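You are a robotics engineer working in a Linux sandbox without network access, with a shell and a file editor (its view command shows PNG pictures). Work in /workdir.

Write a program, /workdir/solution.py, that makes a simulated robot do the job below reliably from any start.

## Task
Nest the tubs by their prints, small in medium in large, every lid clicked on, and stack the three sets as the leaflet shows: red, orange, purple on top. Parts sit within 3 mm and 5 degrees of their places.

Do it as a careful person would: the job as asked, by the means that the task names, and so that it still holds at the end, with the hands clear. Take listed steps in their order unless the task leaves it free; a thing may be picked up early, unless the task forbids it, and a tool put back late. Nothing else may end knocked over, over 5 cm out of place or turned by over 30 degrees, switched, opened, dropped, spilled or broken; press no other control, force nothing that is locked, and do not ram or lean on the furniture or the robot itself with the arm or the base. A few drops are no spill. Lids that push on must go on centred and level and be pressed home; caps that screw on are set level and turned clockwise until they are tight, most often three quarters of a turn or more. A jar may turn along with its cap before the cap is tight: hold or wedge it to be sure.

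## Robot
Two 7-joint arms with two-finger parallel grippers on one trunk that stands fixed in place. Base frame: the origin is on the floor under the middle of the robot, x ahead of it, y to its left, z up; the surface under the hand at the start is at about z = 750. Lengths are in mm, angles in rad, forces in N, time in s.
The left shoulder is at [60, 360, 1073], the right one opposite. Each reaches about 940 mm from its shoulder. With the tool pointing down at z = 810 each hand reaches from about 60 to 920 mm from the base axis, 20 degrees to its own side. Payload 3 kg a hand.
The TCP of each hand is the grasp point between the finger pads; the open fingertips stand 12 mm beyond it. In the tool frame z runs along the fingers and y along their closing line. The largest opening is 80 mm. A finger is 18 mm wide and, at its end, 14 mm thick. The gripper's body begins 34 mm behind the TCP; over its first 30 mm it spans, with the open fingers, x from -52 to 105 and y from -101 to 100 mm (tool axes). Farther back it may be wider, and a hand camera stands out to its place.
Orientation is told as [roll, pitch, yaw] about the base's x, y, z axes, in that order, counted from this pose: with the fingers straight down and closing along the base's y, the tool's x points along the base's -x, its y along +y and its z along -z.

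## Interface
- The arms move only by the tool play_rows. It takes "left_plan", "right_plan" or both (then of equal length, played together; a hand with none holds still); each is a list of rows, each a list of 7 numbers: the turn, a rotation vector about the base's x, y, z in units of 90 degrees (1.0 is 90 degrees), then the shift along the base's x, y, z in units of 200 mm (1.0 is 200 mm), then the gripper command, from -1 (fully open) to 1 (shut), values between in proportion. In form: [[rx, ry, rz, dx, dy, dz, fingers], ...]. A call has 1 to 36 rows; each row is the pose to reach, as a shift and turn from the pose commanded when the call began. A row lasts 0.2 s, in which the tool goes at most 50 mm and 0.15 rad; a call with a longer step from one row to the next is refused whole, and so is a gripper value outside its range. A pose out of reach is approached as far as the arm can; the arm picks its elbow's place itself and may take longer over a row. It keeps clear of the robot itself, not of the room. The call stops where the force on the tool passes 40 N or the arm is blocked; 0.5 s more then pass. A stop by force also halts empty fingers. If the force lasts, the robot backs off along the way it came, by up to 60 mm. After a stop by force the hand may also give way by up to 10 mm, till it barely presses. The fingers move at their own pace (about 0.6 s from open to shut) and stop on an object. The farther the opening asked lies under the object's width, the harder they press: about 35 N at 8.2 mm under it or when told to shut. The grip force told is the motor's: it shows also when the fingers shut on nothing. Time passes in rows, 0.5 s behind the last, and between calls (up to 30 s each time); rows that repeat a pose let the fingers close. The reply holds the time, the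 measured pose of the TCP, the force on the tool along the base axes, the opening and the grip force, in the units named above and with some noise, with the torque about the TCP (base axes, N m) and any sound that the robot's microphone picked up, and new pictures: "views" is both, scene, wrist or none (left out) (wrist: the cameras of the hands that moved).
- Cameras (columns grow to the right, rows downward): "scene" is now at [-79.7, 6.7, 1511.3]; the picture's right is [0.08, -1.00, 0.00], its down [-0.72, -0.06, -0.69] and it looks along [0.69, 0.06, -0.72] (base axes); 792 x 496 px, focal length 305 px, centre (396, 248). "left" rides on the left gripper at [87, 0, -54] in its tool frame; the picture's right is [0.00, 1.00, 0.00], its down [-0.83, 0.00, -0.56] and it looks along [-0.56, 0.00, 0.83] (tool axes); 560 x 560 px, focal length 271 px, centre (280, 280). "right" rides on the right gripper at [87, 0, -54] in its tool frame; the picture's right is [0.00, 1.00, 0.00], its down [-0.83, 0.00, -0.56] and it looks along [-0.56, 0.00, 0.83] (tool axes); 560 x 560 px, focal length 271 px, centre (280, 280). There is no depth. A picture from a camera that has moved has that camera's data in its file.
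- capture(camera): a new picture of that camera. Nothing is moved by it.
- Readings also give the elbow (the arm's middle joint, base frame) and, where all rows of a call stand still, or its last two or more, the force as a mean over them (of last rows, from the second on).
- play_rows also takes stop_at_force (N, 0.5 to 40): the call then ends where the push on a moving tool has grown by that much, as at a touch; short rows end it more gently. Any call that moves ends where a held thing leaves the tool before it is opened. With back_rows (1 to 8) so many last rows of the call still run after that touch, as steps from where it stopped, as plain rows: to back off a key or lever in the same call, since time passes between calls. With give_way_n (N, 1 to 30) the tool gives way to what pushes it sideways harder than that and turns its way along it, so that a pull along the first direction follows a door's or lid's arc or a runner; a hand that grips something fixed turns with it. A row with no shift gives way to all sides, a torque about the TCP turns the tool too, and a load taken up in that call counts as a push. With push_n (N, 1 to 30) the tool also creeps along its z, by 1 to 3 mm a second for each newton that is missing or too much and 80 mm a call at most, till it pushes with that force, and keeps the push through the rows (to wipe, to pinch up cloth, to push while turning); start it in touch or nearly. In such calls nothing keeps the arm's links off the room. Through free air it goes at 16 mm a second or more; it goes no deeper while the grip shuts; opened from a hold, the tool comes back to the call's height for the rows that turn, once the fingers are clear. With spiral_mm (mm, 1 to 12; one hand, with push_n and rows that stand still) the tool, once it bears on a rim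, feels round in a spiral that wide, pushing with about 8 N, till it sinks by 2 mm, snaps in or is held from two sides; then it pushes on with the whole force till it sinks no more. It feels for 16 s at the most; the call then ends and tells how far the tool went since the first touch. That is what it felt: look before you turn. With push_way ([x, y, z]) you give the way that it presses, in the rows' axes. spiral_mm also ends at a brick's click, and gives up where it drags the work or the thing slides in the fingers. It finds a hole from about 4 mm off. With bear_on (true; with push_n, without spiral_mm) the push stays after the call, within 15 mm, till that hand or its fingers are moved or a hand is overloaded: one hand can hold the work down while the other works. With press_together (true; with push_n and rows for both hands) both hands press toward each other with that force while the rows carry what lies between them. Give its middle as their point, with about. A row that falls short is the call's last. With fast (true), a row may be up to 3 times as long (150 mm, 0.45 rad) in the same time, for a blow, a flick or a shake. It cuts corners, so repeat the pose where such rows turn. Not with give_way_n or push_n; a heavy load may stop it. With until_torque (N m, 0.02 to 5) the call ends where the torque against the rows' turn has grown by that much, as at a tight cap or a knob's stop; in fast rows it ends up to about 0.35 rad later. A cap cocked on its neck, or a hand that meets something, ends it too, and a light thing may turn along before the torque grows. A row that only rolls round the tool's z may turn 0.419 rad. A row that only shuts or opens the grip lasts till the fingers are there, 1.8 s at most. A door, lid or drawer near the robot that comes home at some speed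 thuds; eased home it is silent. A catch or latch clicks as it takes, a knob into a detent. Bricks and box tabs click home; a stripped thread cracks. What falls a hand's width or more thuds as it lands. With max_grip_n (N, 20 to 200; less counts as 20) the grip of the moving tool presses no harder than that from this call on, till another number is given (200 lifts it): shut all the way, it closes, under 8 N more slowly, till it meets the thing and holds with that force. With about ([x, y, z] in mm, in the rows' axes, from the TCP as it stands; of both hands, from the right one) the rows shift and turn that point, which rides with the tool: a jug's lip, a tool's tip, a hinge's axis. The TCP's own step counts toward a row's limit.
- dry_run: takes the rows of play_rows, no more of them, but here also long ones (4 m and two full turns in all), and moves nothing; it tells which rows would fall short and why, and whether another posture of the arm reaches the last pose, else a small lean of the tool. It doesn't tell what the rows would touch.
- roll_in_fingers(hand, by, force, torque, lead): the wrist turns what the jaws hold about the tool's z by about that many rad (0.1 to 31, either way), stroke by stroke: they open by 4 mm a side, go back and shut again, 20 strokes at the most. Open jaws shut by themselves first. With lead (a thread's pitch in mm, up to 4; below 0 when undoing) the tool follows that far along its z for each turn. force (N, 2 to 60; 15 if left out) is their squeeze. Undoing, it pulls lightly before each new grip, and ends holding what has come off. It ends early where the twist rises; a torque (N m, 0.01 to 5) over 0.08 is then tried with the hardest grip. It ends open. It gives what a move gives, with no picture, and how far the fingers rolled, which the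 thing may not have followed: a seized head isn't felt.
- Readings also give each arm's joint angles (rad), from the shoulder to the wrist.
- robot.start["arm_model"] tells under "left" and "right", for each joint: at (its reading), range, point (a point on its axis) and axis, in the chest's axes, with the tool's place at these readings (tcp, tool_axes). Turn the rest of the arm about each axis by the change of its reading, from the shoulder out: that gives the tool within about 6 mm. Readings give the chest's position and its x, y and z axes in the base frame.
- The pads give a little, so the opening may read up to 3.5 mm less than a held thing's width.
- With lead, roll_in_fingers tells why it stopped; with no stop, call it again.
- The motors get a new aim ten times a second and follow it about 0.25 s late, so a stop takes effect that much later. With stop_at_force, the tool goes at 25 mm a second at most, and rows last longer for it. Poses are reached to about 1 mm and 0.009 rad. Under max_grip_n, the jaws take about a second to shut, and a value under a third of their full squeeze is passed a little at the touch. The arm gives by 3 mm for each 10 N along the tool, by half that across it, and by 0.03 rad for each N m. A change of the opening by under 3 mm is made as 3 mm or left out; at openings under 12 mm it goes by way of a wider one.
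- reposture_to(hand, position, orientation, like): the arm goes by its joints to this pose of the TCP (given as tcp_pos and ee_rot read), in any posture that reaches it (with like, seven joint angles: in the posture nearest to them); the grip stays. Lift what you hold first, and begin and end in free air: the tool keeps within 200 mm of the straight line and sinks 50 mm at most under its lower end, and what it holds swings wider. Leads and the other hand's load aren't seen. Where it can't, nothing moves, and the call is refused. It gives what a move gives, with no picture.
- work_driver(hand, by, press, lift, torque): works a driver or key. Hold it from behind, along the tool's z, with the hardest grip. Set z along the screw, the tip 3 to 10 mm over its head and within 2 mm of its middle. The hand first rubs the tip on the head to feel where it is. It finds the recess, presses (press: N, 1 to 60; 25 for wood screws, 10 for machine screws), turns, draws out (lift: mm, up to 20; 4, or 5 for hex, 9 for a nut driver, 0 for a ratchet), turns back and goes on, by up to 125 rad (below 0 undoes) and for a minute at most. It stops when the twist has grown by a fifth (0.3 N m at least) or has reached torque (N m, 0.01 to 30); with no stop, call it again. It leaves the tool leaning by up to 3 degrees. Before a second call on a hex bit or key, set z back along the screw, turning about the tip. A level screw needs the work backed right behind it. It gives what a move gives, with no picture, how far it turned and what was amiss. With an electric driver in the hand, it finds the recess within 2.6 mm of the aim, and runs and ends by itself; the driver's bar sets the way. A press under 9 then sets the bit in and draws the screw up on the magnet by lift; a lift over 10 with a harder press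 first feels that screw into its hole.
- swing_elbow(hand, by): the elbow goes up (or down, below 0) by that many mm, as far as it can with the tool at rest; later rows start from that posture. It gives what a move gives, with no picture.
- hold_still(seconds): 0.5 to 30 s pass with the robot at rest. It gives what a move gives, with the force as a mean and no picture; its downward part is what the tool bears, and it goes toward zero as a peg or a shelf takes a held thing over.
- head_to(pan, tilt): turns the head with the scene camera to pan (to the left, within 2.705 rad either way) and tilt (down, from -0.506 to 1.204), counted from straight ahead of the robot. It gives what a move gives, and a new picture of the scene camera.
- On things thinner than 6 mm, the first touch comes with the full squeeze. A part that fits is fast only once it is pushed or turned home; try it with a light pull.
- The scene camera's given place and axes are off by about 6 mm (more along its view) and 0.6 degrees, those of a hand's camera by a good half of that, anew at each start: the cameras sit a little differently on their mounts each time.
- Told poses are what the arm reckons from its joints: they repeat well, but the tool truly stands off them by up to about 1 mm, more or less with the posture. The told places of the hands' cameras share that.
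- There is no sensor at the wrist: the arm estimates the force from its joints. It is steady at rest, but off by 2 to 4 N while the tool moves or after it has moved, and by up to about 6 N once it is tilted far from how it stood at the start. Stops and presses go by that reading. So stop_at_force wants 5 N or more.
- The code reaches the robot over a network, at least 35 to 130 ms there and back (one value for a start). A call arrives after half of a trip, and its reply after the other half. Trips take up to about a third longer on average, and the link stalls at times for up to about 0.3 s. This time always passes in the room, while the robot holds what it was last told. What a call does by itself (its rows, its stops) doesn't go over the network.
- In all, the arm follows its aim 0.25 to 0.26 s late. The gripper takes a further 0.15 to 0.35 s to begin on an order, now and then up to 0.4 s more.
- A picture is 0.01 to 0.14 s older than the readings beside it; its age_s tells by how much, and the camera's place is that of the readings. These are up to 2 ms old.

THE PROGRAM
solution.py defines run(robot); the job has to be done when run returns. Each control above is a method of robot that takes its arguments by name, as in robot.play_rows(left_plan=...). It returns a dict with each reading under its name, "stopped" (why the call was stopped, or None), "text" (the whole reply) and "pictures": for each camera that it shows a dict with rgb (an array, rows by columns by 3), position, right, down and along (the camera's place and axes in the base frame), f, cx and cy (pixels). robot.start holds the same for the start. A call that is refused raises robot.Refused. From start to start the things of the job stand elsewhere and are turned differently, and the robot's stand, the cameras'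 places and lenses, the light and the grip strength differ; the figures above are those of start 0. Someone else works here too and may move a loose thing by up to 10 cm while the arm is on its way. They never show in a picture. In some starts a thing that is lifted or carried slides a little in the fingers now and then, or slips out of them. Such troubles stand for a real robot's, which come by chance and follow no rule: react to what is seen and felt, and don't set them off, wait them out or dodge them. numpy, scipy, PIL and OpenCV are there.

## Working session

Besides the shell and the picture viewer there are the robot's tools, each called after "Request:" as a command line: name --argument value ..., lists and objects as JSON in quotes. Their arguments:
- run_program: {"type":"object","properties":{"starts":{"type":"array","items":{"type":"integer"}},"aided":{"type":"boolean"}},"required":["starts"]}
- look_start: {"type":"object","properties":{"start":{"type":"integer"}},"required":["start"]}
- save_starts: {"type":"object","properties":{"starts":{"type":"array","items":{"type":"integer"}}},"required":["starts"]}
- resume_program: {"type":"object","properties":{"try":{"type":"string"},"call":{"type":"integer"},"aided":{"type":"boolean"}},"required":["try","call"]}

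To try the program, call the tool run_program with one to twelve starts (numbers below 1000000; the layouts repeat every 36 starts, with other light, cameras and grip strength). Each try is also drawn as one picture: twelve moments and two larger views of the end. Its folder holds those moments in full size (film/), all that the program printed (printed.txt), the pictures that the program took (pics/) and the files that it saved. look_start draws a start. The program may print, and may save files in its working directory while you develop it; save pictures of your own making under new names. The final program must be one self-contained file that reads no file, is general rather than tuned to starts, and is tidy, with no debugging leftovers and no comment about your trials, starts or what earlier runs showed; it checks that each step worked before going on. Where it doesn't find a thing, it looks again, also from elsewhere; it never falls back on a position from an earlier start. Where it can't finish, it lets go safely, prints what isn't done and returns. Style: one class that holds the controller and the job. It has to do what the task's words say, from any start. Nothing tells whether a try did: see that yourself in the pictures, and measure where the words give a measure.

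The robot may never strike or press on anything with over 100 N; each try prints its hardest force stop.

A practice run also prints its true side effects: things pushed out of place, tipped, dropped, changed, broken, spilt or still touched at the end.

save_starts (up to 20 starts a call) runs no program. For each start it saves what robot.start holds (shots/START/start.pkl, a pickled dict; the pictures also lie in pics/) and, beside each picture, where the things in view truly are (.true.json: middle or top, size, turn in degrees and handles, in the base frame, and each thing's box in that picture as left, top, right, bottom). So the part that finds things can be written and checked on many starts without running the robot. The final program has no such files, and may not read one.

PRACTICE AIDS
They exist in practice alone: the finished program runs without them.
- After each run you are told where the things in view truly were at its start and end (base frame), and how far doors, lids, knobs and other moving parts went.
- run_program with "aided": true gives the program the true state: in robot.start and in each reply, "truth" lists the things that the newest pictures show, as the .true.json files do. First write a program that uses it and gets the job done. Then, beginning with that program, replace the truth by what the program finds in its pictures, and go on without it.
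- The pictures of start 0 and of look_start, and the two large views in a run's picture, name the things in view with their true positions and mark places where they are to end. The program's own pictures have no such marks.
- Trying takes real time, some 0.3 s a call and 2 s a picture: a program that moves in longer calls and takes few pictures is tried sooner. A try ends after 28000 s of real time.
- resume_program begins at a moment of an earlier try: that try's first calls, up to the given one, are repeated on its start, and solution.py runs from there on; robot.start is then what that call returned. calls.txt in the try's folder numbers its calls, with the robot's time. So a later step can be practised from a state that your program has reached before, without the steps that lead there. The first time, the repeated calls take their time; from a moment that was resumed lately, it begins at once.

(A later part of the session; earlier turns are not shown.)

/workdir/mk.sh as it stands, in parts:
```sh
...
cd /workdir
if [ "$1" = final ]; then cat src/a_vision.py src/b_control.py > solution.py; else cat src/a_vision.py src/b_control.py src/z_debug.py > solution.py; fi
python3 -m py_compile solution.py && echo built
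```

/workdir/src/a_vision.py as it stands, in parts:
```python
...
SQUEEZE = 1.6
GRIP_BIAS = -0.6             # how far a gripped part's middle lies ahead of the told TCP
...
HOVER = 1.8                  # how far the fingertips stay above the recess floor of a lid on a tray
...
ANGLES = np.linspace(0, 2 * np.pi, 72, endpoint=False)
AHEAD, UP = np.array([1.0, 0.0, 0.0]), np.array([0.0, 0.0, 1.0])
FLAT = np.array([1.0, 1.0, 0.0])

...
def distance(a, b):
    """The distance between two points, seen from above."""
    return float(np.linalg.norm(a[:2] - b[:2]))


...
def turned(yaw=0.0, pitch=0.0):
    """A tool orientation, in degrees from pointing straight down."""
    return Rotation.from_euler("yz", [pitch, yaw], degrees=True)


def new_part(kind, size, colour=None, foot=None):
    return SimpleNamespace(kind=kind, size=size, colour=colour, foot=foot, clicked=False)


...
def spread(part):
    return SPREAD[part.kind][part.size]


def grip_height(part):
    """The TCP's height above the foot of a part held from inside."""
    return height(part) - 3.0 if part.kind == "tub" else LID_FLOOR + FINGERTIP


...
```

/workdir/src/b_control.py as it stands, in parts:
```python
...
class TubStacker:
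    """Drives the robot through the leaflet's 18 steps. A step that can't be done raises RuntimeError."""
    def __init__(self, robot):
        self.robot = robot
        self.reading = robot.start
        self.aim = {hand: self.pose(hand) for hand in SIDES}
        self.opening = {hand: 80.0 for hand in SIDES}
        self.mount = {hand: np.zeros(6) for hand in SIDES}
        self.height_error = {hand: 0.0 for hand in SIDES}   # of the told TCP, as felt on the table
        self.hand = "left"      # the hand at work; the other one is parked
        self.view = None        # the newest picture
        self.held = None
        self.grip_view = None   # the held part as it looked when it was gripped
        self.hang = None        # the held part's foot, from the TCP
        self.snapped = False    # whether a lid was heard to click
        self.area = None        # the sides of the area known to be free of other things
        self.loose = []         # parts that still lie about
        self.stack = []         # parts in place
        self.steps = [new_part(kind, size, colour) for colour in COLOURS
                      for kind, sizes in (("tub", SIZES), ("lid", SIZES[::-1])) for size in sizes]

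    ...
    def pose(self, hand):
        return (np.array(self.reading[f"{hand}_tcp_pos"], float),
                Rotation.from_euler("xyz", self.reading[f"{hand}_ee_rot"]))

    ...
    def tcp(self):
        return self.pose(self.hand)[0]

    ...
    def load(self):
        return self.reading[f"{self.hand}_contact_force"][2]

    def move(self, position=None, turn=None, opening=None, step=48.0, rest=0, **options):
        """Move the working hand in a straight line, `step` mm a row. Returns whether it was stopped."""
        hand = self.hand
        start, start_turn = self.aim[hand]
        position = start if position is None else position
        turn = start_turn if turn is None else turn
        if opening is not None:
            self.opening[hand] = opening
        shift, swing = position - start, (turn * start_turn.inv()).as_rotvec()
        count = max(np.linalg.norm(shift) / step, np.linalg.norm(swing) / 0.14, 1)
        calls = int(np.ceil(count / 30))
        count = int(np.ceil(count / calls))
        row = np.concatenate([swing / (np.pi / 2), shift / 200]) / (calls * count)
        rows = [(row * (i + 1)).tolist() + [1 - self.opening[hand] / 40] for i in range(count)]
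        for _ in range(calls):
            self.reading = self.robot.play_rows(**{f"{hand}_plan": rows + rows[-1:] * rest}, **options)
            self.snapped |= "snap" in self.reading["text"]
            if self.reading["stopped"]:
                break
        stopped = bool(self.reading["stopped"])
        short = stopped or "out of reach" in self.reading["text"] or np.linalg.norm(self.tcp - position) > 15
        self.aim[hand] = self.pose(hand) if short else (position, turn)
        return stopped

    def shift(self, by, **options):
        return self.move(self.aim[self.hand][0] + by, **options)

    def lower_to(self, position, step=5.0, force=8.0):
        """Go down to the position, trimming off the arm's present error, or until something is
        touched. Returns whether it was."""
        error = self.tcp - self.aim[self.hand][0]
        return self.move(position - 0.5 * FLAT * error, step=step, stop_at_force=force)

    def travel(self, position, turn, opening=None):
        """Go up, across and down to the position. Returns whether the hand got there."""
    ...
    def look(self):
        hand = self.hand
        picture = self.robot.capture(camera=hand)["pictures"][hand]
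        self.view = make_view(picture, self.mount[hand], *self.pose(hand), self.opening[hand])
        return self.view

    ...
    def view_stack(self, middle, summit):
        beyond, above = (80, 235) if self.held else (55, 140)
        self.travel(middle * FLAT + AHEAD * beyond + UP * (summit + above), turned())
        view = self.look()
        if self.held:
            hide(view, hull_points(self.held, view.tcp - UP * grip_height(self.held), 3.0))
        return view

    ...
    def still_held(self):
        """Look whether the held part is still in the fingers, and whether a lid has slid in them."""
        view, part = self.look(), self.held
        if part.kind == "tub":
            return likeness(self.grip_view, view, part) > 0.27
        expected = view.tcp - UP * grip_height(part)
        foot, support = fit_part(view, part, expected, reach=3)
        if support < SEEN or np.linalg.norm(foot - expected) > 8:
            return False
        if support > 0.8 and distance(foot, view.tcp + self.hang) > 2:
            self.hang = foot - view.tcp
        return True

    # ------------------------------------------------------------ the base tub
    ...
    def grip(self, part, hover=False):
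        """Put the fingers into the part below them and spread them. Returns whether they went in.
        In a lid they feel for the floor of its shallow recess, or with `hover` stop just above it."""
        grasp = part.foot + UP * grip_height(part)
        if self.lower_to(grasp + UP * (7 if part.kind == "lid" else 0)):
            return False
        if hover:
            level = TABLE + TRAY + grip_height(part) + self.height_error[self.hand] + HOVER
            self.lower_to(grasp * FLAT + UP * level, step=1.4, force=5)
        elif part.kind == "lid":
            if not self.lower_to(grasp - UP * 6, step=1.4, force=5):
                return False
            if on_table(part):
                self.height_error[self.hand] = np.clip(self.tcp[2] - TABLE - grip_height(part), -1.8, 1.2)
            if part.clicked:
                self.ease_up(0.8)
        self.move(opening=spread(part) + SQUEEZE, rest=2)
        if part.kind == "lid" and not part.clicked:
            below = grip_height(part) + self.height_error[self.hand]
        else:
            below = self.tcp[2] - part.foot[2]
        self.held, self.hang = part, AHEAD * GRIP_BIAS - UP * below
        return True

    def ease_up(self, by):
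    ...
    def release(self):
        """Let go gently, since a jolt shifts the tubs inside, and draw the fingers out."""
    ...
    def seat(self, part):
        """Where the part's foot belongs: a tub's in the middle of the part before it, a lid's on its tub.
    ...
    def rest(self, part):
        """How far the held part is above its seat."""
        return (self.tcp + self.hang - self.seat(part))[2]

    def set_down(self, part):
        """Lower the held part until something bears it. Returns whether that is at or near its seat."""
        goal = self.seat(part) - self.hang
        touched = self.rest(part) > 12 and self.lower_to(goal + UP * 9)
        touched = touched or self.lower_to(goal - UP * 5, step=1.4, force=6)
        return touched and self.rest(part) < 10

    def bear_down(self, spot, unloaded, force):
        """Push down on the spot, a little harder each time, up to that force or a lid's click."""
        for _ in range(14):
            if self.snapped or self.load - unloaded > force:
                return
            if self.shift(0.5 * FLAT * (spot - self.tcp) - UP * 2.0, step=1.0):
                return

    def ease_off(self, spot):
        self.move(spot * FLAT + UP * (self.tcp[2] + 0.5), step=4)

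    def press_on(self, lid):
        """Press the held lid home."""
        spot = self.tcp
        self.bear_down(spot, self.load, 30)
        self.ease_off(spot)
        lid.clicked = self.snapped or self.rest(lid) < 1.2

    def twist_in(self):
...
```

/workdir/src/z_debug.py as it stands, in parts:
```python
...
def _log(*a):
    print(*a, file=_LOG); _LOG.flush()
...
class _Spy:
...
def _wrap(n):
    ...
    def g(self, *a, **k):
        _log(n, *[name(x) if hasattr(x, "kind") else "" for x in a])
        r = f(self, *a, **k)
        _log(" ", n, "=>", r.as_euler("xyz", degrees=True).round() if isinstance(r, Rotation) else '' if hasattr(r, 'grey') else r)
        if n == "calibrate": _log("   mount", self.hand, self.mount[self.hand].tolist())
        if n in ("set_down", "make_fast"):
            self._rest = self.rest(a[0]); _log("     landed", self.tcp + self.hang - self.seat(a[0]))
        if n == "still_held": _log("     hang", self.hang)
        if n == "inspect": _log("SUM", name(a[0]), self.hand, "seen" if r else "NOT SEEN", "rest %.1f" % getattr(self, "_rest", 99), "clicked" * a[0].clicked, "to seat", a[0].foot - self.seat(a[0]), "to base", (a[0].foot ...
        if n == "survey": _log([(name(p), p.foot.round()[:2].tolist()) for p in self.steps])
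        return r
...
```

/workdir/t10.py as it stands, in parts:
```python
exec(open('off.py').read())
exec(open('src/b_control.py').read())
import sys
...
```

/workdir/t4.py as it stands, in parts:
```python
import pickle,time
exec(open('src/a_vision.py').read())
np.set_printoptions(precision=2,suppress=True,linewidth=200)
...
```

```bash
cd /workdir && ls runs | tail -20 && grep -n "pick medium orange lid" -A32 runs/032_start42/log.txt | cut -c1-260 | head -70; cat src/x_exp9.py; cat mkres.py
```

```text
028_start45
028_start54
028_start55
028_start60
028_start66
029_start54
030_start54
031_start54
032_start38
032_start42
032_start54
032_start72
032_start73
032_start82
032_start83
032_start84
032_start85
032_start87
032_start88
032_start89
962:pick medium orange lid
963-grasp_turn medium orange lid
964-  grasp_turn => [ 0.  0. 90.]
965-  #402 t=528 l [645.1, 570.4, 1023.0] [0.0, 0.0, 1.572] F[2.2, -0.9, 1.6] w40.2 0.1 q[ 0.02  0.28 -0.39]  
966-  #403 t=530 l [644.7, 570.1, 870.9] [0.0, -0.002, 1.571] F[0.6, 0.4, 1.0] w40.2 0.0 q[ 0.01  0.52 -0.37]  
967-  #404 capture pic93
968-     fit medium orange lid from [645.14 570.36 752.5 ] -> [642.4  567.8  755.92] 0.99 ('TRUE', [642.0, 569.0], [755.0, 764.0], 0)
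969-  #405 t=531 l [641.8, 567.7, 810.0] [-0.002, -0.002, 1.571] F[0.6, -0.9, 1.5] w40.2 0.1 q[-0.02  0.63 -0.33]  
970-  #406 t=533 l [642.1, 568.0, 787.3] [0.0, -0.002, 1.571] F[1.2, -0.3, 0.6] w40.2 0.0 q[-0.04  0.68 -0.31]  
971-  #407 capture pic94
972-     fit medium orange lid from [642.4  567.8  755.92] -> [641.99 567.65 755.92] 0.83 ('TRUE', [642.0, 569.0], [755.0, 764.0], 0)
973-  #408 t=534 l [641.9, 567.8, 779.9] [0.0, -0.002, 1.571] F[-1.2, -0.1, 0.7] w40.2 0.2 q[-0.04  0.69 -0.3 ]  
974-  #409 t=536 l [642.5, 567.8, 774.1] [0.0, -0.002, 1.571] F[-0.8, -1.7, 2.0] w40.2 0.1 q[-0.04  0.71 -0.29]  
975-  #410 t=537 l [642.6, 567.9, 774.0] [0.0, -0.002, 1.571] F[-0.5, -1.7, 1.9] w55.4 0.0 q[-0.04  0.71 -0.29]  
976-  #411 t=538 l [644.3, 566.2, 778.6] [-0.003, -0.023, 1.566] F[1.9, 0.8, 2.5] w55.0 0.6 q[-0.02  0.7  -0.31]  stopped in row 1 (left hand): the force on the tool passed its limit a
977-put_back
978-  #412 t=539 l [643.8, 566.4, 778.3] [-0.007, -0.021, 1.564] F[2.4, -2.9, 7.8] w56.2 0.0 q[-0.03  0.7  -0.31]  
979-  #413 t=540 l [643.1, 566.8, 778.3] [-0.005, -0.021, 1.564] F[2.4, -2.5, 6.1] w56.2 0.4 q[-0.03  0.7  -0.31]  
980-  #414 t=542 l [642.9, 567.1, 778.3] [-0.005, -0.021, 1.565] F[2.3, -2.1, 6.0] w56.2 0.0 q[-0.03  0.7  -0.31]  
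981-  #415 t=543 l [642.8, 567.3, 778.3] [-0.005, -0.021, 1.565] F[2.0, -1.8, 6.1] w56.2 0.2 q[-0.03  0.7  -0.31]  
982-  #416 t=544 l [642.7, 567.4, 778.5] [-0.003, -0.021, 1.565] F[1.1, -1.1, 4.6] w56.2 0.2 q[-0.03  0.7  -0.31]  
983-  #417 t=545 l [642.7, 567.5, 778.5] [-0.003, -0.021, 1.565] F[1.1, -1.1, 4.5] w56.2 0.5 q[-0.03  0.7  -0.31]  
984-  #418 t=547 l [642.6, 567.6, 778.5] [-0.003, -0.021, 1.565] F[1.2, -0.9, 4.6] w56.2 0.2 q[-0.03  0.7  -0.31]  
985-  #419 t=548 l [642.4, 567.7, 778.6] [-0.003, -0.021, 1.565] F[1.7, -1.2, 2.7] w56.2 0.2 q[-0.03  0.7  -0.31]  
986-  #420 t=549 l [642.3, 567.8, 778.6] [-0.003, -0.021, 1.565] F[1.7, -1.1, 2.8] w56.2 0.3 q[-0.03  0.7  -0.31]  
987-  #421 t=550 l [642.3, 567.8, 778.6] [-0.003, -0.021, 1.565] F[1.5, -1.0, 2.9] w56.2 0.1 q[-0.03  0.7  -0.31]  
988-  #422 t=552 l [641.4, 567.6, 778.6] [-0.003, -0.021, 1.565] F[0.1, -1.4, -0.4] w52.3 0.1 q[-0.03  0.69 -0.31]  
989-  #423 t=553 l [641.3, 567.9, 780.8] [-0.003, -0.021, 1.565] F[-0.2, -1.0, -1.2] w52.3 0.1 q[-0.02  0.69 -0.31]  
990-  #424 t=554 l [641.3, 567.9, 780.7] [-0.003, -0.021, 1.565] F[-0.1, -1.2, -1.2] w46.4 0.2 q[-0.02  0.69 -0.31]  
991-  #425 t=556 l [640.5, 568.5, 800.1] [-0.003, -0.021, 1.565] F[-2.0, -0.9, -0.3] w46.4 0.0 q[-0.01  0.65 -0.33]  
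992-  put_back => None
993-search medium orange lid
994-  #426 t=557 l [641.3, 568.7, 1027.2] [-0.003, -0.021, 1.565] F[0.5, -2.6, -1.3] w46.4 0.0 q[ 0.09  0.27 -0.46]  

def run(robot):
    global _SPY, HOVER
    try:
        _SPY = _Spy(robot)
        j = TubStacker(_SPY); j.hand = "left"; j.opening["left"] = 40.3
        j.mount = {h: np.array(m) for h, m in _M.items()}
        j.height_error["left"] = -0.9
        lid = new_part("lid", "medium", "orange")
        def T():
            return {t["name"]: t for t in j.reading["truth"]}
        def st():
            t = T()
            return [(t[n]["centre"], t[n]["tilt"], t[n]["yaw"]) for n in ("medium orange lid", "orange tub tray") if n in t]
        def ev(tag):
            s = j.reading["stopped"] or ""
            if s or abs(j.load) > 8: _log("RESULT EVENT", tag, j.tcp, j.reading["left_contact_force"], s[40:90], st()); return True
            return False
        j.shift(UP * 60); j.look(); j.shift(-UP * 45)
        rng = np.random.default_rng(2)
        bias = np.array([-1.5, -0.6, 0])
        def centre(): return np.array([*T()["medium orange lid"]["centre"][:2], 0.0])
        def restore():
            t = T()
            want = np.array([692.0, 519.0, 0])
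            dy = (-90 - t["medium orange lid"]["yaw"] + 9) % 18 - 9
            yaw = j.aim["left"][1].as_euler("xyz", degrees=True)[2] + dy
            if t["medium orange lid"]["centre"][2] > 764:
                j.move(want + bias + UP * (j.tcp[2] - (t["medium orange lid"]["centre"][2] - 760) + 1.8), turned(yaw), step=4)
            j.move(opening=spread(lid) - 14, rest=1); j.shift(UP * 8); ev("restore")
        for k in range(13):
            for HOVER, yaw in ((1.4, 90), (1.4, 81), (0.9, 72), (1.4, 90), (2.4, 90), (1.4, 90)):
                if "medium orange lid" not in T(): j.shift(UP * 60); j.look()
                lid.foot = centre() + bias + FLAT * rng.normal(0, 0.5, 3) + UP * 755; before = st()
                j.aim["left"] = j.aim["left"]
                if yaw != 90 or abs(j.aim["left"][1].as_euler("xyz", degrees=True)[2] - 90) > 1: j.move(lid.foot + UP * 27, turned(yaw))
                ok = j.grip(lid, True); z = j.tcp[2]; e = ev("grip")
                j.shift(UP * 10, step=10); e = ev("lift") or e
                if HOVER > 2:
                    j.shift(UP * 200); j.shift(np.array([-150.0, -200, 0]), turn=turned(0)); j.shift(np.array([150.0, 200, 0]), turn=turned(90)); j.shift(-UP * 200)
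                _log("RESULT", HOVER, yaw, ok, "z %.1f" % z, "E" * e, before[0], "tcp %.1f" % j.tcp[2], st())
                restore()
    except Exception:
        traceback.print_exc(file=sys.stdout)
import re,sys
run=sys.argv[1]; M={}; L=None
for l in open(run+'/log.txt'):
    m=re.match(r'\s+mount (\w+) (\[.*\])',l)
    if m: M[m[1]]=eval(m[2])
    if l.startswith("[('large red tub'"): L=l.strip()
print('_M =',M); print('_L =',L)
```

```bash
cd /workdir && for r in 029 030 031; do echo == $r; grep -c "^RESULT [^E]" runs/${r}_start54/log.txt; grep -A1 "RESULT EVENT" runs/${r}_start54/log.txt | cut -c1-250 | head -40; done; grep -A1 "^grasp_turn" runs/032_start42/log.txt | grep -v "^--" | paste - - | cut -c1-100; cat runs/032_start42/calls.txt | sed -n 408,413p | cut -c1-400
```

```text
== 029
155
== 030
57
RESULT EVENT touch90 down [690.9 519.4 775.7] [-0.2, -1.6, 3.1] on the tool passed its limit at 198 N (the reading [('medium o', [710.0, 523.0, 760.0], 0, -67.0), ('large or', [606.0, 383.0, 760.0], 0, -90.0)]
  #34 t=640 l [690.3, 519.7, 784.6] [0.0, 0.004, 1.569] F[1.0, -0.1, -2.3] w40.3 0.0 q[-0.03  0.74 -0.23]  
--
RESULT EVENT touch81 down [707.4 545.1 798.9] [0.7, 0.2, 3.0] on the tool passed its limit at 319 N (the reading [('medium o', [793.0, 524.0, 760.0], 0, 20.0), ('large or', [607.0, 383.0, 760.0], 0, -90.0)]
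  #270 t=953 l [705.3, 541.8, 803.3] [-0.066, -0.051, 1.419] F[-0.8, -1.2, -0.6] w40.6 0.0 q[-0.03  0.73 -0.26]  
--
RESULT EVENT touch72 down [725.5 543.1 812.3] [-1.7, 1.0, -1.7] on the tool passed its limit at 472 N (the reading [('medium o', [737.0, 478.0, 760.0], 0, 41.0), ('large or', [607.0, 383.0, 760.0], 0, -90.0)]
  #387 t=1113 l [724.9, 543.0, 819.9] [-0.118, -0.084, 1.274] F[-0.2, 0.1, -1.6] w40.6 0.1 q[-0.05  0.72 -0.23]  
== 031
78
grasp_turn medium red tub	  grasp_turn => [0. 0. 0.]
grasp_turn small red tub	  grasp_turn => [0. 0. 0.]
grasp_turn small red lid	  grasp_turn => [  0.   0. -18.]
grasp_turn medium red lid	  grasp_turn => [  0.   0. -54.]
grasp_turn large red lid	  grasp_turn => [ 0.  0. 72.]
grasp_turn large orange tub	  grasp_turn => [0. 0. 0.]
grasp_turn medium orange tub	  grasp_turn => [0. 0. 0.]
grasp_turn small orange tub	  grasp_turn => [ 0.  0. 90.]
grasp_turn small orange lid	  grasp_turn => [0. 0. 0.]
grasp_turn medium orange lid	  grasp_turn => [ 0.  0. 90.]
grasp_turn medium orange lid	  grasp_turn => [ 0.  0. 90.]
grasp_turn medium orange lid	  grasp_turn => [ 0.  0. 90.]
grasp_turn medium orange lid	  grasp_turn => [ 0.  0. 90.]
grasp_turn medium orange lid	  grasp_turn => [ 0.  0. 90.]
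grasp_turn medium orange lid	  grasp_turn => [ 0.  0. 90.]
408 534.0 s play_rows
409 535.6 s play_rows
410 537.0 s play_rows
411 537.8 s play_rows
412 539.2 s play_rows
413 540.4 s play_rows
```

```bash
cd /workdir && cat src/x_exp7.py src/x_exp8.py; ls shots | head -50; python3 - <<'E'
import json,glob
f=sorted(glob.glob('/workdir/shots/*/pics/*scene*.true.json'))[0]
print(f)
d=json.load(open(f))
d=d if isinstance(d,list) else d.get('things',d)
for t in d: print({k:v for k,v in t.items() if k not in('box',)})
E
```

```text
def run(robot):
    global _SPY
    try:
        _SPY = _Spy(robot)
        j = TubStacker(_SPY); j.hand = "left"; j.opening["left"] = 40.3
        j.mount = {h: np.array(m) for h, m in _M.items()}
        lid = new_part("lid", "medium", "orange")
        def show(tag):
            T = {t["name"]: t for t in j.reading["truth"]}
            _log("RESULT", tag, j.tcp, j.reading["left_contact_force"], j.reading["stopped"], [(n[:8], T[n]["centre"], T[n]["foot_top_z"], T[n]["tilt"], T[n]["yaw"]) for n in ("medium orange lid", "orange tub tray", "large orange lid") if n in T])
            return T
        T = show("start"); _log("RESULT", list(T), T.get("orange tub tray"))
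        j.move(opening=spread(lid) + SQUEEZE, rest=2); show("spread")
        j.shift(UP * 28, step=10); show("lift")
        _log("RESULT", j.reading["text"])
        rng = np.random.default_rng(0)
        for k in range(30):
            T = show("cycle %d" % k)
            if "medium orange lid" not in T: break
            if T["medium orange lid"]["centre"][2] > 770:
                j.move(np.array([691.0, 518.5, 782]) + FLAT * rng.normal(0, 0.7, 3)); j.lower_to(j.aim["left"][0] * FLAT + UP * 772.4, step=1.4, force=5)
            j.move(opening=spread(lid) - 14, rest=1); j.shift(UP * 8)
            T = show("put")
            c = np.array([*T["medium orange lid"]["centre"][:2], 0]) + [-1.5, -0.5, 0] + FLAT * rng.normal(0, 0.5, 3)
            j.move(c + UP * 778); j.lower_to(c + UP * 765, step=1.4, force=5); show("touch")
            j.move(opening=spread(lid) + SQUEEZE, rest=2); show("spread")
            j.shift(UP * 10, step=10); show("lift")
    except Exception:
        traceback.print_exc(file=sys.stdout)

def run(robot):
    global _SPY
    try:
        _SPY = _Spy(robot)
        j = TubStacker(_SPY); j.hand = "left"; j.opening["left"] = 40.3
        j.mount = {h: np.array(m) for h, m in _M.items()}
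        lid = new_part("lid", "medium", "orange")
        def T():
            return {t["name"]: t for t in j.reading["truth"]}
        def st():
            t = T()
            return [(n[:8], t[n]["centre"], t[n]["tilt"], t[n]["yaw"]) for n in ("medium orange lid", "orange tub tray", "large orange lid") if n in t]
        def ev(tag):
            s = j.reading["stopped"] or ""
            if "limit" in s or abs(j.load) > 8: _log("RESULT EVENT", tag, j.tcp, j.reading["left_contact_force"], s[40:90], st()); return True
            return False
        j.shift(UP * 60); j.look(); j.shift(-UP * 45)
        _log("RESULT", T().get("orange tub tray"), T().get("medium orange lid"))
        rng = np.random.default_rng(1)
        bias = np.array([-1.5, -0.6, 0])
        def centre(): return np.array([*T()["medium orange lid"]["centre"][:2], 0.0])
        def restore():
            t = T()
            tray = t.get("orange tub tray", {"centre": [710, 445, 0], "yaw": -90})
            want = np.array([*tray["centre"][:2], 0]) + turned(tray["yaw"] + 90).apply([-18, 74, 0])
            dy = (tray["yaw"] - t["medium orange lid"]["yaw"] + 9) % 18 - 9
            yaw = j.aim["left"][1].as_euler("xyz", degrees=True)[2] + dy
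            if t["medium orange lid"]["centre"][2] > 764:
                j.move(want + bias + UP * (j.tcp[2] - (t["medium orange lid"]["centre"][2] - 760) + 1.6), turned(yaw), step=4)
            j.move(opening=spread(lid) - 14, rest=1); j.shift(UP * 8); ev("restore")
        for k in range(14):
            for tag, yaw, touch in (("touch90", 90, True), ("free90", 90, False), ("touch81", 81, True), ("touch72", 72, True)):
                if "medium orange lid" not in T(): j.shift(UP * 60); j.look()
                c = centre() + bias + FLAT * rng.normal(0, 0.4, 3); before = st()
                j.move(c + UP * 778, turned(yaw))
                if touch: j.lower_to(c + UP * 765, step=1.4, force=5)
                else: j.lower_to(c + UP * 772.8, step=1.4, force=5)
                z = j.tcp[2]; e = ev(tag + " down")
                if not e: j.move(opening=spread(lid) + SQUEEZE, rest=2); e = ev(tag + " spread")
                j.shift(UP * 10, step=10); e = ev(tag + " lift") or e
                _log("RESULT", tag, "z %.1f" % z, "E" * e, before[0], st())
                restore()
    except Exception:
        traceback.print_exc(file=sys.stdout)
0
1
10
1000
1001
11
12
13
14
15
16
17
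18
19
2
20
20002
21
22
23
24
25
26
27
28
29
3
30
31
32
33
34
345678
35
4
5
6
7
8
9
/workdir/shots/0/pics/000_scene.true.json
{'name': 'large printed tub', 'centre': [855.0, -15.0, 784.0], 'size': [115.0, 115.0, 68.0], 'yaw': 15.0, 'tilt': 0, 'foot_top_z': [750.0, 818.0]}
{'name': 'medium printed tub', 'centre': [696.0, 132.0, 778.0], 'size': [96.0, 96.0, 56.0], 'yaw': -94.0, 'tilt': 0, 'foot_top_z': [750.0, 806.0]}
{'name': 'small printed tub', 'centre': [556.0, 219.0, 772.0], 'size': [73.0, 73.0, 44.0], 'yaw': -23.0, 'tilt': 0, 'foot_top_z': [750.0, 794.0]}
{'name': 'large orange print tub', 'centre': [716.0, 561.0, 789.0], 'size': [115.0, 115.0, 68.0], 'yaw': -90.0, 'tilt': 0, 'foot_top_z': [755.0, 823.0]}
{'name': 'medium orange print tub', 'centre': [631.0, 419.0, 783.0], 'size': [96.0, 96.0, 56.0], 'yaw': -90.0, 'tilt': 0, 'foot_top_z': [755.0, 811.0]}
{'name': 'small orange print tub', 'centre': [485.0, 579.0, 777.0], 'size': [73.0, 73.0, 44.0], 'yaw': -90.0, 'tilt': 0, 'foot_top_z': [755.0, 799.0]}
{'name': 'large grape print tub', 'centre': [677.0, -354.0, 789.0], 'size': [115.0, 115.0, 68.0], 'yaw': -89.0, 'tilt': 0, 'foot_top_z': [755.0, 823.0]}
{'name': 'medium grape print tub', 'centre': [589.0, -214.0, 783.0], 'size': [96.0, 96.0, 56.0], 'yaw': -89.0, 'tilt': 0, 'foot_top_z': [755.0, 811.0]}
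{'name': 'small grape print tub', 'centre': [447.0, -377.0, 777.0], 'size': [73.0, 73.0, 44.0], 'yaw': -89.0, 'tilt': 0, 'foot_top_z': [755.0, 799.0]}
{'name': 'large lid', 'centre': [694.0, 266.0, 755.0], 'size': [121.0, 121.0, 10.0], 'yaw': -94.0, 'tilt': 0, 'foot_top_z': [750.0, 759.0]}
{'name': 'medium lid', 'centre': [617.0, -66.0, 755.0], 'size': [102.0, 102.0, 10.0], 'yaw': -94.0, 'tilt': 0, 'foot_top_z': [750.0, 759.0]}
{'name': 'small lid', 'centre': [581.0, 47.0, 755.0], 'size': [79.0, 79.0, 10.0], 'yaw': -91.0, 'tilt': 0, 'foot_top_z': [750.0, 759.0]}
{'name': 'large orange lid', 'centre': [506.0, 433.0, 760.0], 'size': [121.0, 121.0, 10.0], 'yaw': -90.0, 'tilt': 0, 'foot_top_z': [755.0, 764.0]}
{'name': 'medium orange lid', 'centre': [592.0, 569.0, 760.0], 'size': [102.0, 102.0, 10.0], 'yaw': -90.0, 'tilt': 0, 'foot_top_z': [755.0, 764.0]}
{'name': 'small orange lid', 'centre': [734.0, 417.0, 760.0], 'size': [79.0, 79.0, 10.0], 'yaw': -90.0, 'tilt': 0, 'foot_top_z': [755.0, 764.0]}
{'name': 'large purple lid', 'centre': [465.0, -231.0, 760.0], 'size': [121.0, 121.0, 10.0], 'yaw': -89.0, 'tilt': 0, 'foot_top_z': [755.0, 764.0]}
```

```bash
cd /workdir && cp src/b_control.py src/b_control_v032.py && cp src/a_vision.py src/a_vision_v032.py && python3 - <<'E'
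import re
p='src/b_control.py'; s=open(p).read()
def rep(a,b):
    global s
    assert s.count(a)==1,(s.count(a),a)
    s=s.replace(a,b)
rep('''        short = stopped or "out of reach" in self.reading["text"] or np.linalg.norm(self.tcp - position) > 15
''','''        astray = np.linalg.norm(self.tcp - position) > 15 and abs(self.load) < 10
        short = stopped or astray or "out of reach" in self.reading["text"]
''')
rep('''        beyond, above = (80, 235) if self.held else (55, 140)
''','''        beyond, above = {"tub": (80, 235), "lid": (68, 155)}[self.held.kind] if self.held else (55, 140)
''')
rep('''        if support > 0.8 and distance(foot, view.tcp + self.hang) > 2:
            self.hang = foot - view.tcp
        return True
''','''        hang = self.pose(self.hand)[1].inv().apply(foot - view.tcp)
        if support > 0.8 and distance(hang, self.hang) > 2.2:
            self.hang = hang
        elif support > 0.8:
            self.hang[0] = 0.8 * hang[0]    # only this way is the picture surer than the fingers
        return True
''')
rep('''        if part.kind == "lid" and not part.clicked:
            below = grip_height(part) + self.height_error[self.hand]
        else:
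            below = self.tcp[2] - part.foot[2]
        self.held, self.hang = part, AHEAD * GRIP_BIAS - UP * below
        return True
''','''        if part.kind == "lid" and not part.clicked:
            self.hang = -UP * (grip_height(part) + self.height_error[self.hand])
        else:
            self.hang = AHEAD * GRIP_BIAS - UP * (self.tcp[2] - part.foot[2])
        self.held, self.trim = part, np.zeros(3)
        return True
''')
rep('''        self.snapped = False    # whether a lid was heard to click
''','''        self.trim = np.zeros(3)  # a correction of the held lid's aim, after it has missed its rim
        self.snapped = False    # whether a lid was heard to click
''')
rep('''        goal = self.seat(part) - self.hang
''','''        goal = self.seat(part) - self.hang + self.trim
''')
rep('''        """Press the held lid home."""
        spot = self.tcp
        self.bear_down(spot, self.load, 30)
        self.ease_off(spot)
        lid.clicked = self.snapped or self.rest(lid) < 1.2
''','''        """Press the held lid home. If it rides on the rim instead, the hand's roll tells on which side."""
        spot, turn = self.pose(self.hand)
        self.bear_down(spot, self.load, 30)
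        roll = (self.pose(self.hand)[1] * turn.inv()).as_rotvec()[0]
        self.ease_off(spot)
        lid.clicked = self.snapped or self.rest(lid) < 1.2
        if lid.clicked:
            self.hang[0], self.trim = GRIP_BIAS, np.zeros(3)
        elif abs(roll) > 0.01:
            self.trim = self.trim + LEFT * np.sign(roll)
''')
open(p,'w').write(s)
p='src/a_vision.py'; s=open(p).read()
rep('''AHEAD, UP = np.array([1.0, 0.0, 0.0]), np.array([0.0, 0.0, 1.0])
''','''AHEAD, LEFT, UP = np.eye(3)
''')
open(p,'w').write(s)
p='src/z_debug.py'; s=open(p).read()
rep('"clicked" * a[0].clicked','"clicked" * bool(a[0].clicked)')
open(p,'w').write(s)
E
python3 - <<'E'
import json,glob
for st in (0,1,2):
  for f in sorted(glob.glob(f'/workdir/shots/{st}/pics/*scene*.true.json')):
    d=json.load(open(f))
    d=d if isinstance(d,list) else d.get('things',d)
    for t in d:
        if 'tray' in t['name'] or 'lid' in t['name'] and ('orange' in t['name'] or 'purple' in t['name']) or not any(k in t['name'] for k in('tub','lid')): print(st,t['name'],t['centre'],t['size'],t['yaw'],t['foot_top_z'])
E
grep -n "press_on" -B3 -A16 runs/032_start88/log.txt | grep -A16 -B3 "press_on small purple" | head -40 | cut -c1-150
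```

```text
0 large orange lid [506.0, 433.0, 760.0] [121.0, 121.0, 10.0] -90.0 [755.0, 764.0]
0 medium orange lid [592.0, 569.0, 760.0] [102.0, 102.0, 10.0] -90.0 [755.0, 764.0]
0 small orange lid [734.0, 417.0, 760.0] [79.0, 79.0, 10.0] -90.0 [755.0, 764.0]
0 large purple lid [465.0, -231.0, 760.0] [121.0, 121.0, 10.0] -89.0 [755.0, 764.0]
1 large orange lid [606.0, 433.0, 760.0] [121.0, 121.0, 10.0] -90.0 [755.0, 764.0]
1 medium orange lid [692.0, 569.0, 760.0] [102.0, 102.0, 10.0] -90.0 [755.0, 764.0]
1 small orange lid [834.0, 417.0, 760.0] [79.0, 79.0, 10.0] -90.0 [755.0, 764.0]
1 large purple lid [593.0, -212.0, 760.0] [121.0, 121.0, 10.0] -92.0 [755.0, 764.0]
2 large orange lid [506.0, 433.0, 760.0] [121.0, 121.0, 10.0] -90.0 [755.0, 764.0]
2 medium orange lid [592.0, 569.0, 760.0] [102.0, 102.0, 10.0] -90.0 [755.0, 764.0]
2 small orange lid [734.0, 417.0, 760.0] [79.0, 79.0, 10.0] -90.0 [755.0, 764.0]
2 large purple lid [502.0, -226.0, 760.0] [121.0, 121.0, 10.0] -89.0 [755.0, 764.0]
1643-  set_down => True
1644-     landed [0.29 0.33 7.07]
1645-make_fast small purple lid
1646:press_on small purple lid
1647-  #688 t=838 r [386.9, 36.6, 949.4] [0.005, -0.003, -0.005] F[0.4, 0.9, 7.1] w31.0 0.1 q[0.43 0.08 0.46]  
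1648-       TRUTH rLt(384,40,784|68 t0 y152) rMt(383,40,781|56 t0 y-87) rSt(384,39,778|44 t0 y-108) rSl(384,39,798|9 t0 y-95) rMl(383,40,807|9 t0 y-34
1649-  #689 t=840 r [386.8, 36.5, 948.9] [0.005, -0.005, -0.005] F[0.6, 0.3, 10.1] w31.0 0.1 q[0.43 0.08 0.46]  
1650-       TRUTH rLt(384,40,784|68 t0 y152) rMt(383,40,781|56 t0 y-87) rSt(384,39,778|44 t0 y-108) rSl(384,39,798|9 t0 y-95) rMl(383,40,807|9 t0 y-34
1651-  #690 t=841 r [386.5, 37.3, 948.4] [0.008, -0.005, -0.005] F[0.1, 0.2, 12.5] w31.0 0.1 q[0.43 0.08 0.46]  
1652-       TRUTH rLt(384,40,784|68 t0 y152) rMt(383,40,781|56 t0 y-87) rSt(384,39,778|44 t0 y-108) rSl(384,39,797|9 t0 y-95) rMl(383,40,807|9 t0 y-34
1653-  #691 t=842 r [387.1, 38.1, 948.1] [0.012, -0.007, -0.005] F[-0.5, -1.0, 17.7] w31.0 0.0 q[0.43 0.08 0.46]  
1654-       TRUTH rLt(384,40,784|68 t0 y152) rMt(384,40,781|56 t0 y-87) rSt(384,39,778|44 t0 y-108) rSl(384,39,797|9 t0 y-95) rMl(384,40,806|9 t0 y-34
1655-  #692 t=843 r [387.3, 38.0, 947.9] [0.016, -0.007, -0.005] F[-0.4, -0.4, 19.8] w31.0 0.1 q[0.43 0.08 0.46]  
1656-       TRUTH rLt(384,40,784|68 t0 y152) rMt(384,40,781|56 t0 y-87) rSt(384,39,778|44 t0 y-108) rSl(384,39,797|9 t0 y-95) rMl(384,40,806|9 t0 y-34
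1657-  #693 t=844 r [387.1, 37.8, 947.4] [0.019, -0.009, -0.005] F[0.6, 0.6, 25.0] w31.0 0.2 q[0.43 0.08 0.46]  
1658-       TRUTH rLt(384,40,784|68 t0 y152) rMt(384,40,781|56 t0 y-87) rSt(384,39,778|44 t0 y-108) rSl(384,39,797|9 t0 y-95) rMl(384,40,806|9 t0 y-34
1659-  #694 t=845 r [387.2, 37.9, 947.2] [0.022, -0.01, -0.005] F[0.7, -0.3, 29.0] w31.0 0.1 q[0.42 0.08 0.46]  
1660-       TRUTH rLt(384,40,784|68 t0 y152) rMt(384,40,781|56 t0 y-87) rSt(384,39,778|44 t0 y-108) rSl(384,39,797|9 t0 y-95) rMl(384,40,806|9 t0 y-34
1661-  #695 t=846 r [387.2, 37.4, 947.0] [0.021, -0.009, -0.003] F[-0.1, 1.1, 32.7] w31.0 0.1 q[0.42 0.08 0.46]  
1662-       TRUTH rLt(384,40,784|68 t0 y152) rMt(384,40,781|56 t0 y-87) rSt(384,39,778|44 t0 y-108) rSl(384,39,797|9 t0 y-95) rMl(384,40,806|9 t0 y-34
--
1737-  set_down => True
1738-     landed [0.39 0.6  6.49]
1739-make_fast small purple lid
1740:press_on small purple lid
1741-  #723 t=876 r [383.9, 39.5, 949.1] [0.009, -0.002, 0.0] F[1.1, -0.8, 6.7] w31.0 0.0 q[0.41 0.08 0.48]  
1742-       TRUTH rLt(384,40,784|68 t0 y152) rMt(383,40,781|56 t0 y-87) rSt(384,39,778|44 t0 y-108) rSl(384,39,798|9 t0 y-95) rMl(383,40,807|9 t0 y-34
1743-  #724 t=878 r [383.8, 39.4, 948.6] [0.014, -0.004, 0.0] F[2.3, 0.1, 10.3] w31.0 0.0 q[0.41 0.08 0.48]  
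1744-       TRUTH rLt(384,40,784|68 t0 y152) rMt(383,40,781|56 t0 y-87) rSt(384,39,778|44 t0 y-108) rSl(384,39,798|9 t0 y-95) rMl(383,40,807|9 t0 y-34
1745-  #725 t=878 r [384.1, 39.7, 948.3] [0.016, -0.004, 0.0] F[1.8, -0.6, 13.4] w31.0 0.1 q[0.41 0.08 0.48]  
1746-       TRUTH rLt(384,40,784|68 t0 y152) rMt(384,40,781|56 t0 y-87) rSt(384,39,778|44 t0 y-108) rSl(384,39,797|9 t0 y-95) rMl(384,40,807|9 t0 y-34
1747-  #726 t=880 r [384.1, 40.0, 948.0] [0.019, -0.005, 0.0] F[1.6, 0.1, 18.0] w31.0 0.1 q[0.41 0.08 0.48]  
1748-       TRUTH rLt(384,40,784|68 t0 y152) rMt(384,40,781|56 t0 y-87) rSt(384,39,778|44 t0 y-108) rSl(384,39,797|9 t0 y-95) rMl(384,40,806|9 t0 y-34
1749-  #727 t=881 r [384.5, 40.2, 947.7] [0.021, -0.007, 0.0] F[0.5, -0.1, 22.3] w31.0 0.0 q[0.41 0.08 0.48]  
1750-       TRUTH rLt(384,40,784|68 t0 y152) rMt(384,40,781|56 t0 y-87) rSt(384,39,778|44 t0 y-108) rSl(384,39,797|9 t0 y-95) rMl(384,40,806|9 t0 y-34
1751-  #728 t=882 r [384.2, 40.1, 947.5] [0.024, -0.009, 0.0] F[1.3, 1.0, 26.0] w31.0 0.1 q[0.41 0.08 0.48]  
1752-       TRUTH rLt(384,40,784|68 t0 y152) rMt(384,40,781|56 t0 y-87) rSt(384,39,778|44 t0 y-108) rSl(384,39,797|9 t0 y-95) rMl(384,40,806|9 t0 y-34
1753-  #729 t=883 r [384.0, 40.0, 947.6] [0.026, -0.009, 0.0] F[1.1, 1.0, 28.2] w31.0 0.1 q[0.41 0.08 0.48]  
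1754-       TRUTH rLt(384,40,784|68 t0 y152) rMt(384,40,781|56 t0 y-87) rSt(384,39,778|44 t0 y-108) rSl(384,39,797|9 t0 y-95) rMl(384,40,806|9 t0 y-34
1755-  #730 t=884 r [384.2, 40.2, 947.4] [0.026, -0.01, 0.0] F[0.9, 0.7, 32.3] w31.0 0.0 q[0.41 0.08 0.48]  
```

```bash
cd /workdir && cat > src/x_exp10.py <<'E'

def run(robot):
    global _SPY, HOVER
    from collections import Counter
    N, E = Counter(), Counter()
    try:
        _SPY = _Spy(robot); _SPY.stackline = lambda o: None
        j = TubStacker(_SPY); j.hand = "left"
        def T(): return {t["name"]: t for t in j.reading["truth"]}
        def cap(): j.reading = _SPY.capture(camera="left") if False else j.reading; j.look(); j.move()
        def foot(n): t = T()[n]; return np.array([*t["centre"][:2], t["foot_top_z"][0]], float)
        c0 = foot("medium orange lid")
        def over(p): j.travel(p * FLAT + UP * 1000, turned(), 30.0); cap()
        for size, to in (("large", (320, 100)), ("medium", (320, 260))):
            over(c0 + [20, -60, 0])
            tub = new_part("tub", size, "orange", foot(f"{size} orange print tub"))
            j.travel(tub.foot + UP * 130, turned(), spread(tub) - 14); cap()
            tub.foot = foot(f"{size} orange print tub")
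            j.grip(tub); j.shift(UP * 120); j.travel(np.array([*to, 750 + grip_height(tub) + 3.0]), turned()); j.release()
        over(c0 + [0, -20, 0])
        lid = new_part("lid", "medium", "orange", foot("medium orange lid"))
        c0 = lid.foot.copy()
        _log("RESULT tray", T().get("orange tub tray"), c0)
        j.travel(c0 + FLAT * [-15, -95, 0] + UP * 50, turned(90), 40.3)
        j.lower_to(j.aim["left"][0] * FLAT + UP * 774); j.lower_to(j.aim["left"][0] * FLAT + UP * 760, step=1.4, force=5)
        herr = j.tcp[2] - 767; _log("RESULT herr", herr)
        j.shift(UP * 120); j.move(c0 + UP * 150); cap()
        level = 755 + 17.3 + np.clip(herr, -1.8, 1.2)
        j.move(c0 + UP * 30)
        rng = np.random.default_rng(int(c0[0] + 7 * abs(herr) * 100))
        bias = np.zeros(3)
        def st(): t = T()["medium orange lid"]; return t["centre"], t["tilt"], t["yaw"]
        def ev(tag):
            s = j.reading["stopped"] or ""
            if "limit" in s or "left" in s and "tool" not in s and False or abs(j.load) > 12:
                _log("RESULT EVENT", tag, j.tcp, j.reading["left_contact_force"], s[:110], st()); E[tag] += 1; return True
            return False
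        def yaw_now(): return j.aim["left"][1].as_euler("xyz", degrees=True)[2]
        plan = list("HHHHFFFFSSSSYYYY" * 9) + list("IITT" * 14)
        for k, tag in enumerate(plan):
            c, tilt, lyaw = st()
            if tilt > 1 or c[2] > 761:
                _log("RESULT lid astray", st())
                j.move(j.tcp * FLAT + UP * 800, turned(90), 40.3); j.move(np.array([*c[:2], 800.0]))
                j.lower_to(np.array([*c[:2], 765.0]), step=1.4, force=5); j.move(opening=spread(lid) + SQUEEZE, rest=2); j.shift(UP * 15, step=10)
                j.move(c0 * FLAT + UP * j.tcp[2], step=8)
                if st()[0][2] < 766: _log("RESULT lost"); break
                j.move(c0 * FLAT + UP * (j.tcp[2] - (st()[0][2] - 760) + 3), step=4); j.move(opening=40.3, rest=1); j.shift(UP * 10)
                c, tilt, lyaw = st()
            p = np.array([*c[:2], 0.0]) + bias + FLAT * rng.normal(0, 0.5, 3)
            if distance(p, j.tcp) > 4: j.move(j.tcp * FLAT + UP * 790, turned(90)); j.move(p + UP * 790)
            j.move(p + UP * (level + 1.8), turned(0 if tag == "Y" else 90), step=4); e = ev(tag + " come")
            if tag in "TI" and not e:
                j.lower_to(p + UP * (level - 6), step=1.4, force=5); e = ev(tag + " down")
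            if tag == "S" and not e:
                j.shift(-LEFT * 21, step=5); e = ev(tag + " slide")
                if not e: j.shift(LEFT * 6, step=6)
            if not e: j.move(opening=spread(lid) + SQUEEZE, rest=2); e = ev(tag + " spread")
            z = j.tcp[2]; mid = st()
            if not e:
                if tag == "F": j.shift(UP * 45, step=45)
                else: j.shift(UP * 20, step=10)
                e = ev(tag + " lift")
            N[tag] += 1
            now = st()
            _log("RESULT", tag, "z %.1f" % (z - level), "E" * e, (c, lyaw), mid, now)
            if now[0][2] > 768 and not e:
                off = j.tcp * FLAT - np.array([*now[0][:2], 0.0]); bias = 0.7 * bias + 0.3 * off
                want = c0 * FLAT - LEFT * 22 * (plan[k + 1:k + 2] == ["I"])
                j.move(want + bias + UP * (z + 1.8), turned(yaw_now() + (-90 - now[2] + 9) % 18 - 9), step=8); ev("restore")
            j.move(opening=spread(lid) - 14, rest=1); ev("open")
    except Exception:
        traceback.print_exc(file=sys.stdout)
    print(dict(N), dict(E))
E
cat src/a_vision.py src/b_control.py src/z_debug.py src/x_exp10.py > solution.py && python3 -m py_compile solution.py && python3 - <<'E'
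import json,glob
for st in range(36):
  for f in sorted(glob.glob(f'/workdir/shots/{st}/pics/*scene*.true.json')):
    d=json.load(open(f))
    d=d if isinstance(d,list) else d.get('things',d)
    print(st,[t['centre'][:2] for t in d if t['name']=='medium orange lid'],end='; ')
E
```

```text
0 [[592.0, 569.0]]; 1 [[692.0, 569.0]]; 2 [[592.0, 569.0]]; 3 [[629.0, 517.0]]; 4 [[592.0, 569.0]]; 5 [[642.0, 619.0]]; 6 [[642.0, 569.0]]; 7 [[592.0, 519.0]]; 8 [[592.0, 569.0]]; 9 [[592.0, 569.0]]; 10 [[592.0, 569.0]]; 11 [[642.0, 519.0]]; 12 [[642.0, 519.0]]; 13 [[642.0, 669.0]]; 14 [[692.0, 519.0]]; 15 [[592.0, 569.0]]; 16 [[592.0, 469.0]]; 17 [[592.0, 619.0]]; 18 [[692.0, 519.0]]; 19 [[592.0, 369.0]]; 20 [[592.0, 569.0]]; 21 [[592.0, 519.0]]; 22 [[592.0, 469.0]]; 23 [[642.0, 569.0]]; 24 [[592.0, 569.0]]; 25 [[592.0, 619.0]]; 26 [[592.0, 519.0]]; 27 [[592.0, 669.0]]; 28 [[592.0, 569.0]]; 29 [[592.0, 519.0]]; 30 [[692.0, 519.0]]; 31 [[592.0, 569.0]]; 32 [[642.0, 519.0]]; 33 [[592.0, 569.0]]; 34 [[592.0, 469.0]]; 35 [[583.0, 567.0]]; 
```

```bash
cd /workdir && sed -i 's/FLAT \* \[-15, -95, 0\]/FLAT * [35, -125, 0]/' src/x_exp10.py && cat src/a_vision.py src/b_control.py src/z_debug.py src/x_exp10.py > solution.py && python3 -m py_compile solution.py
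```

```text
(no output)
```

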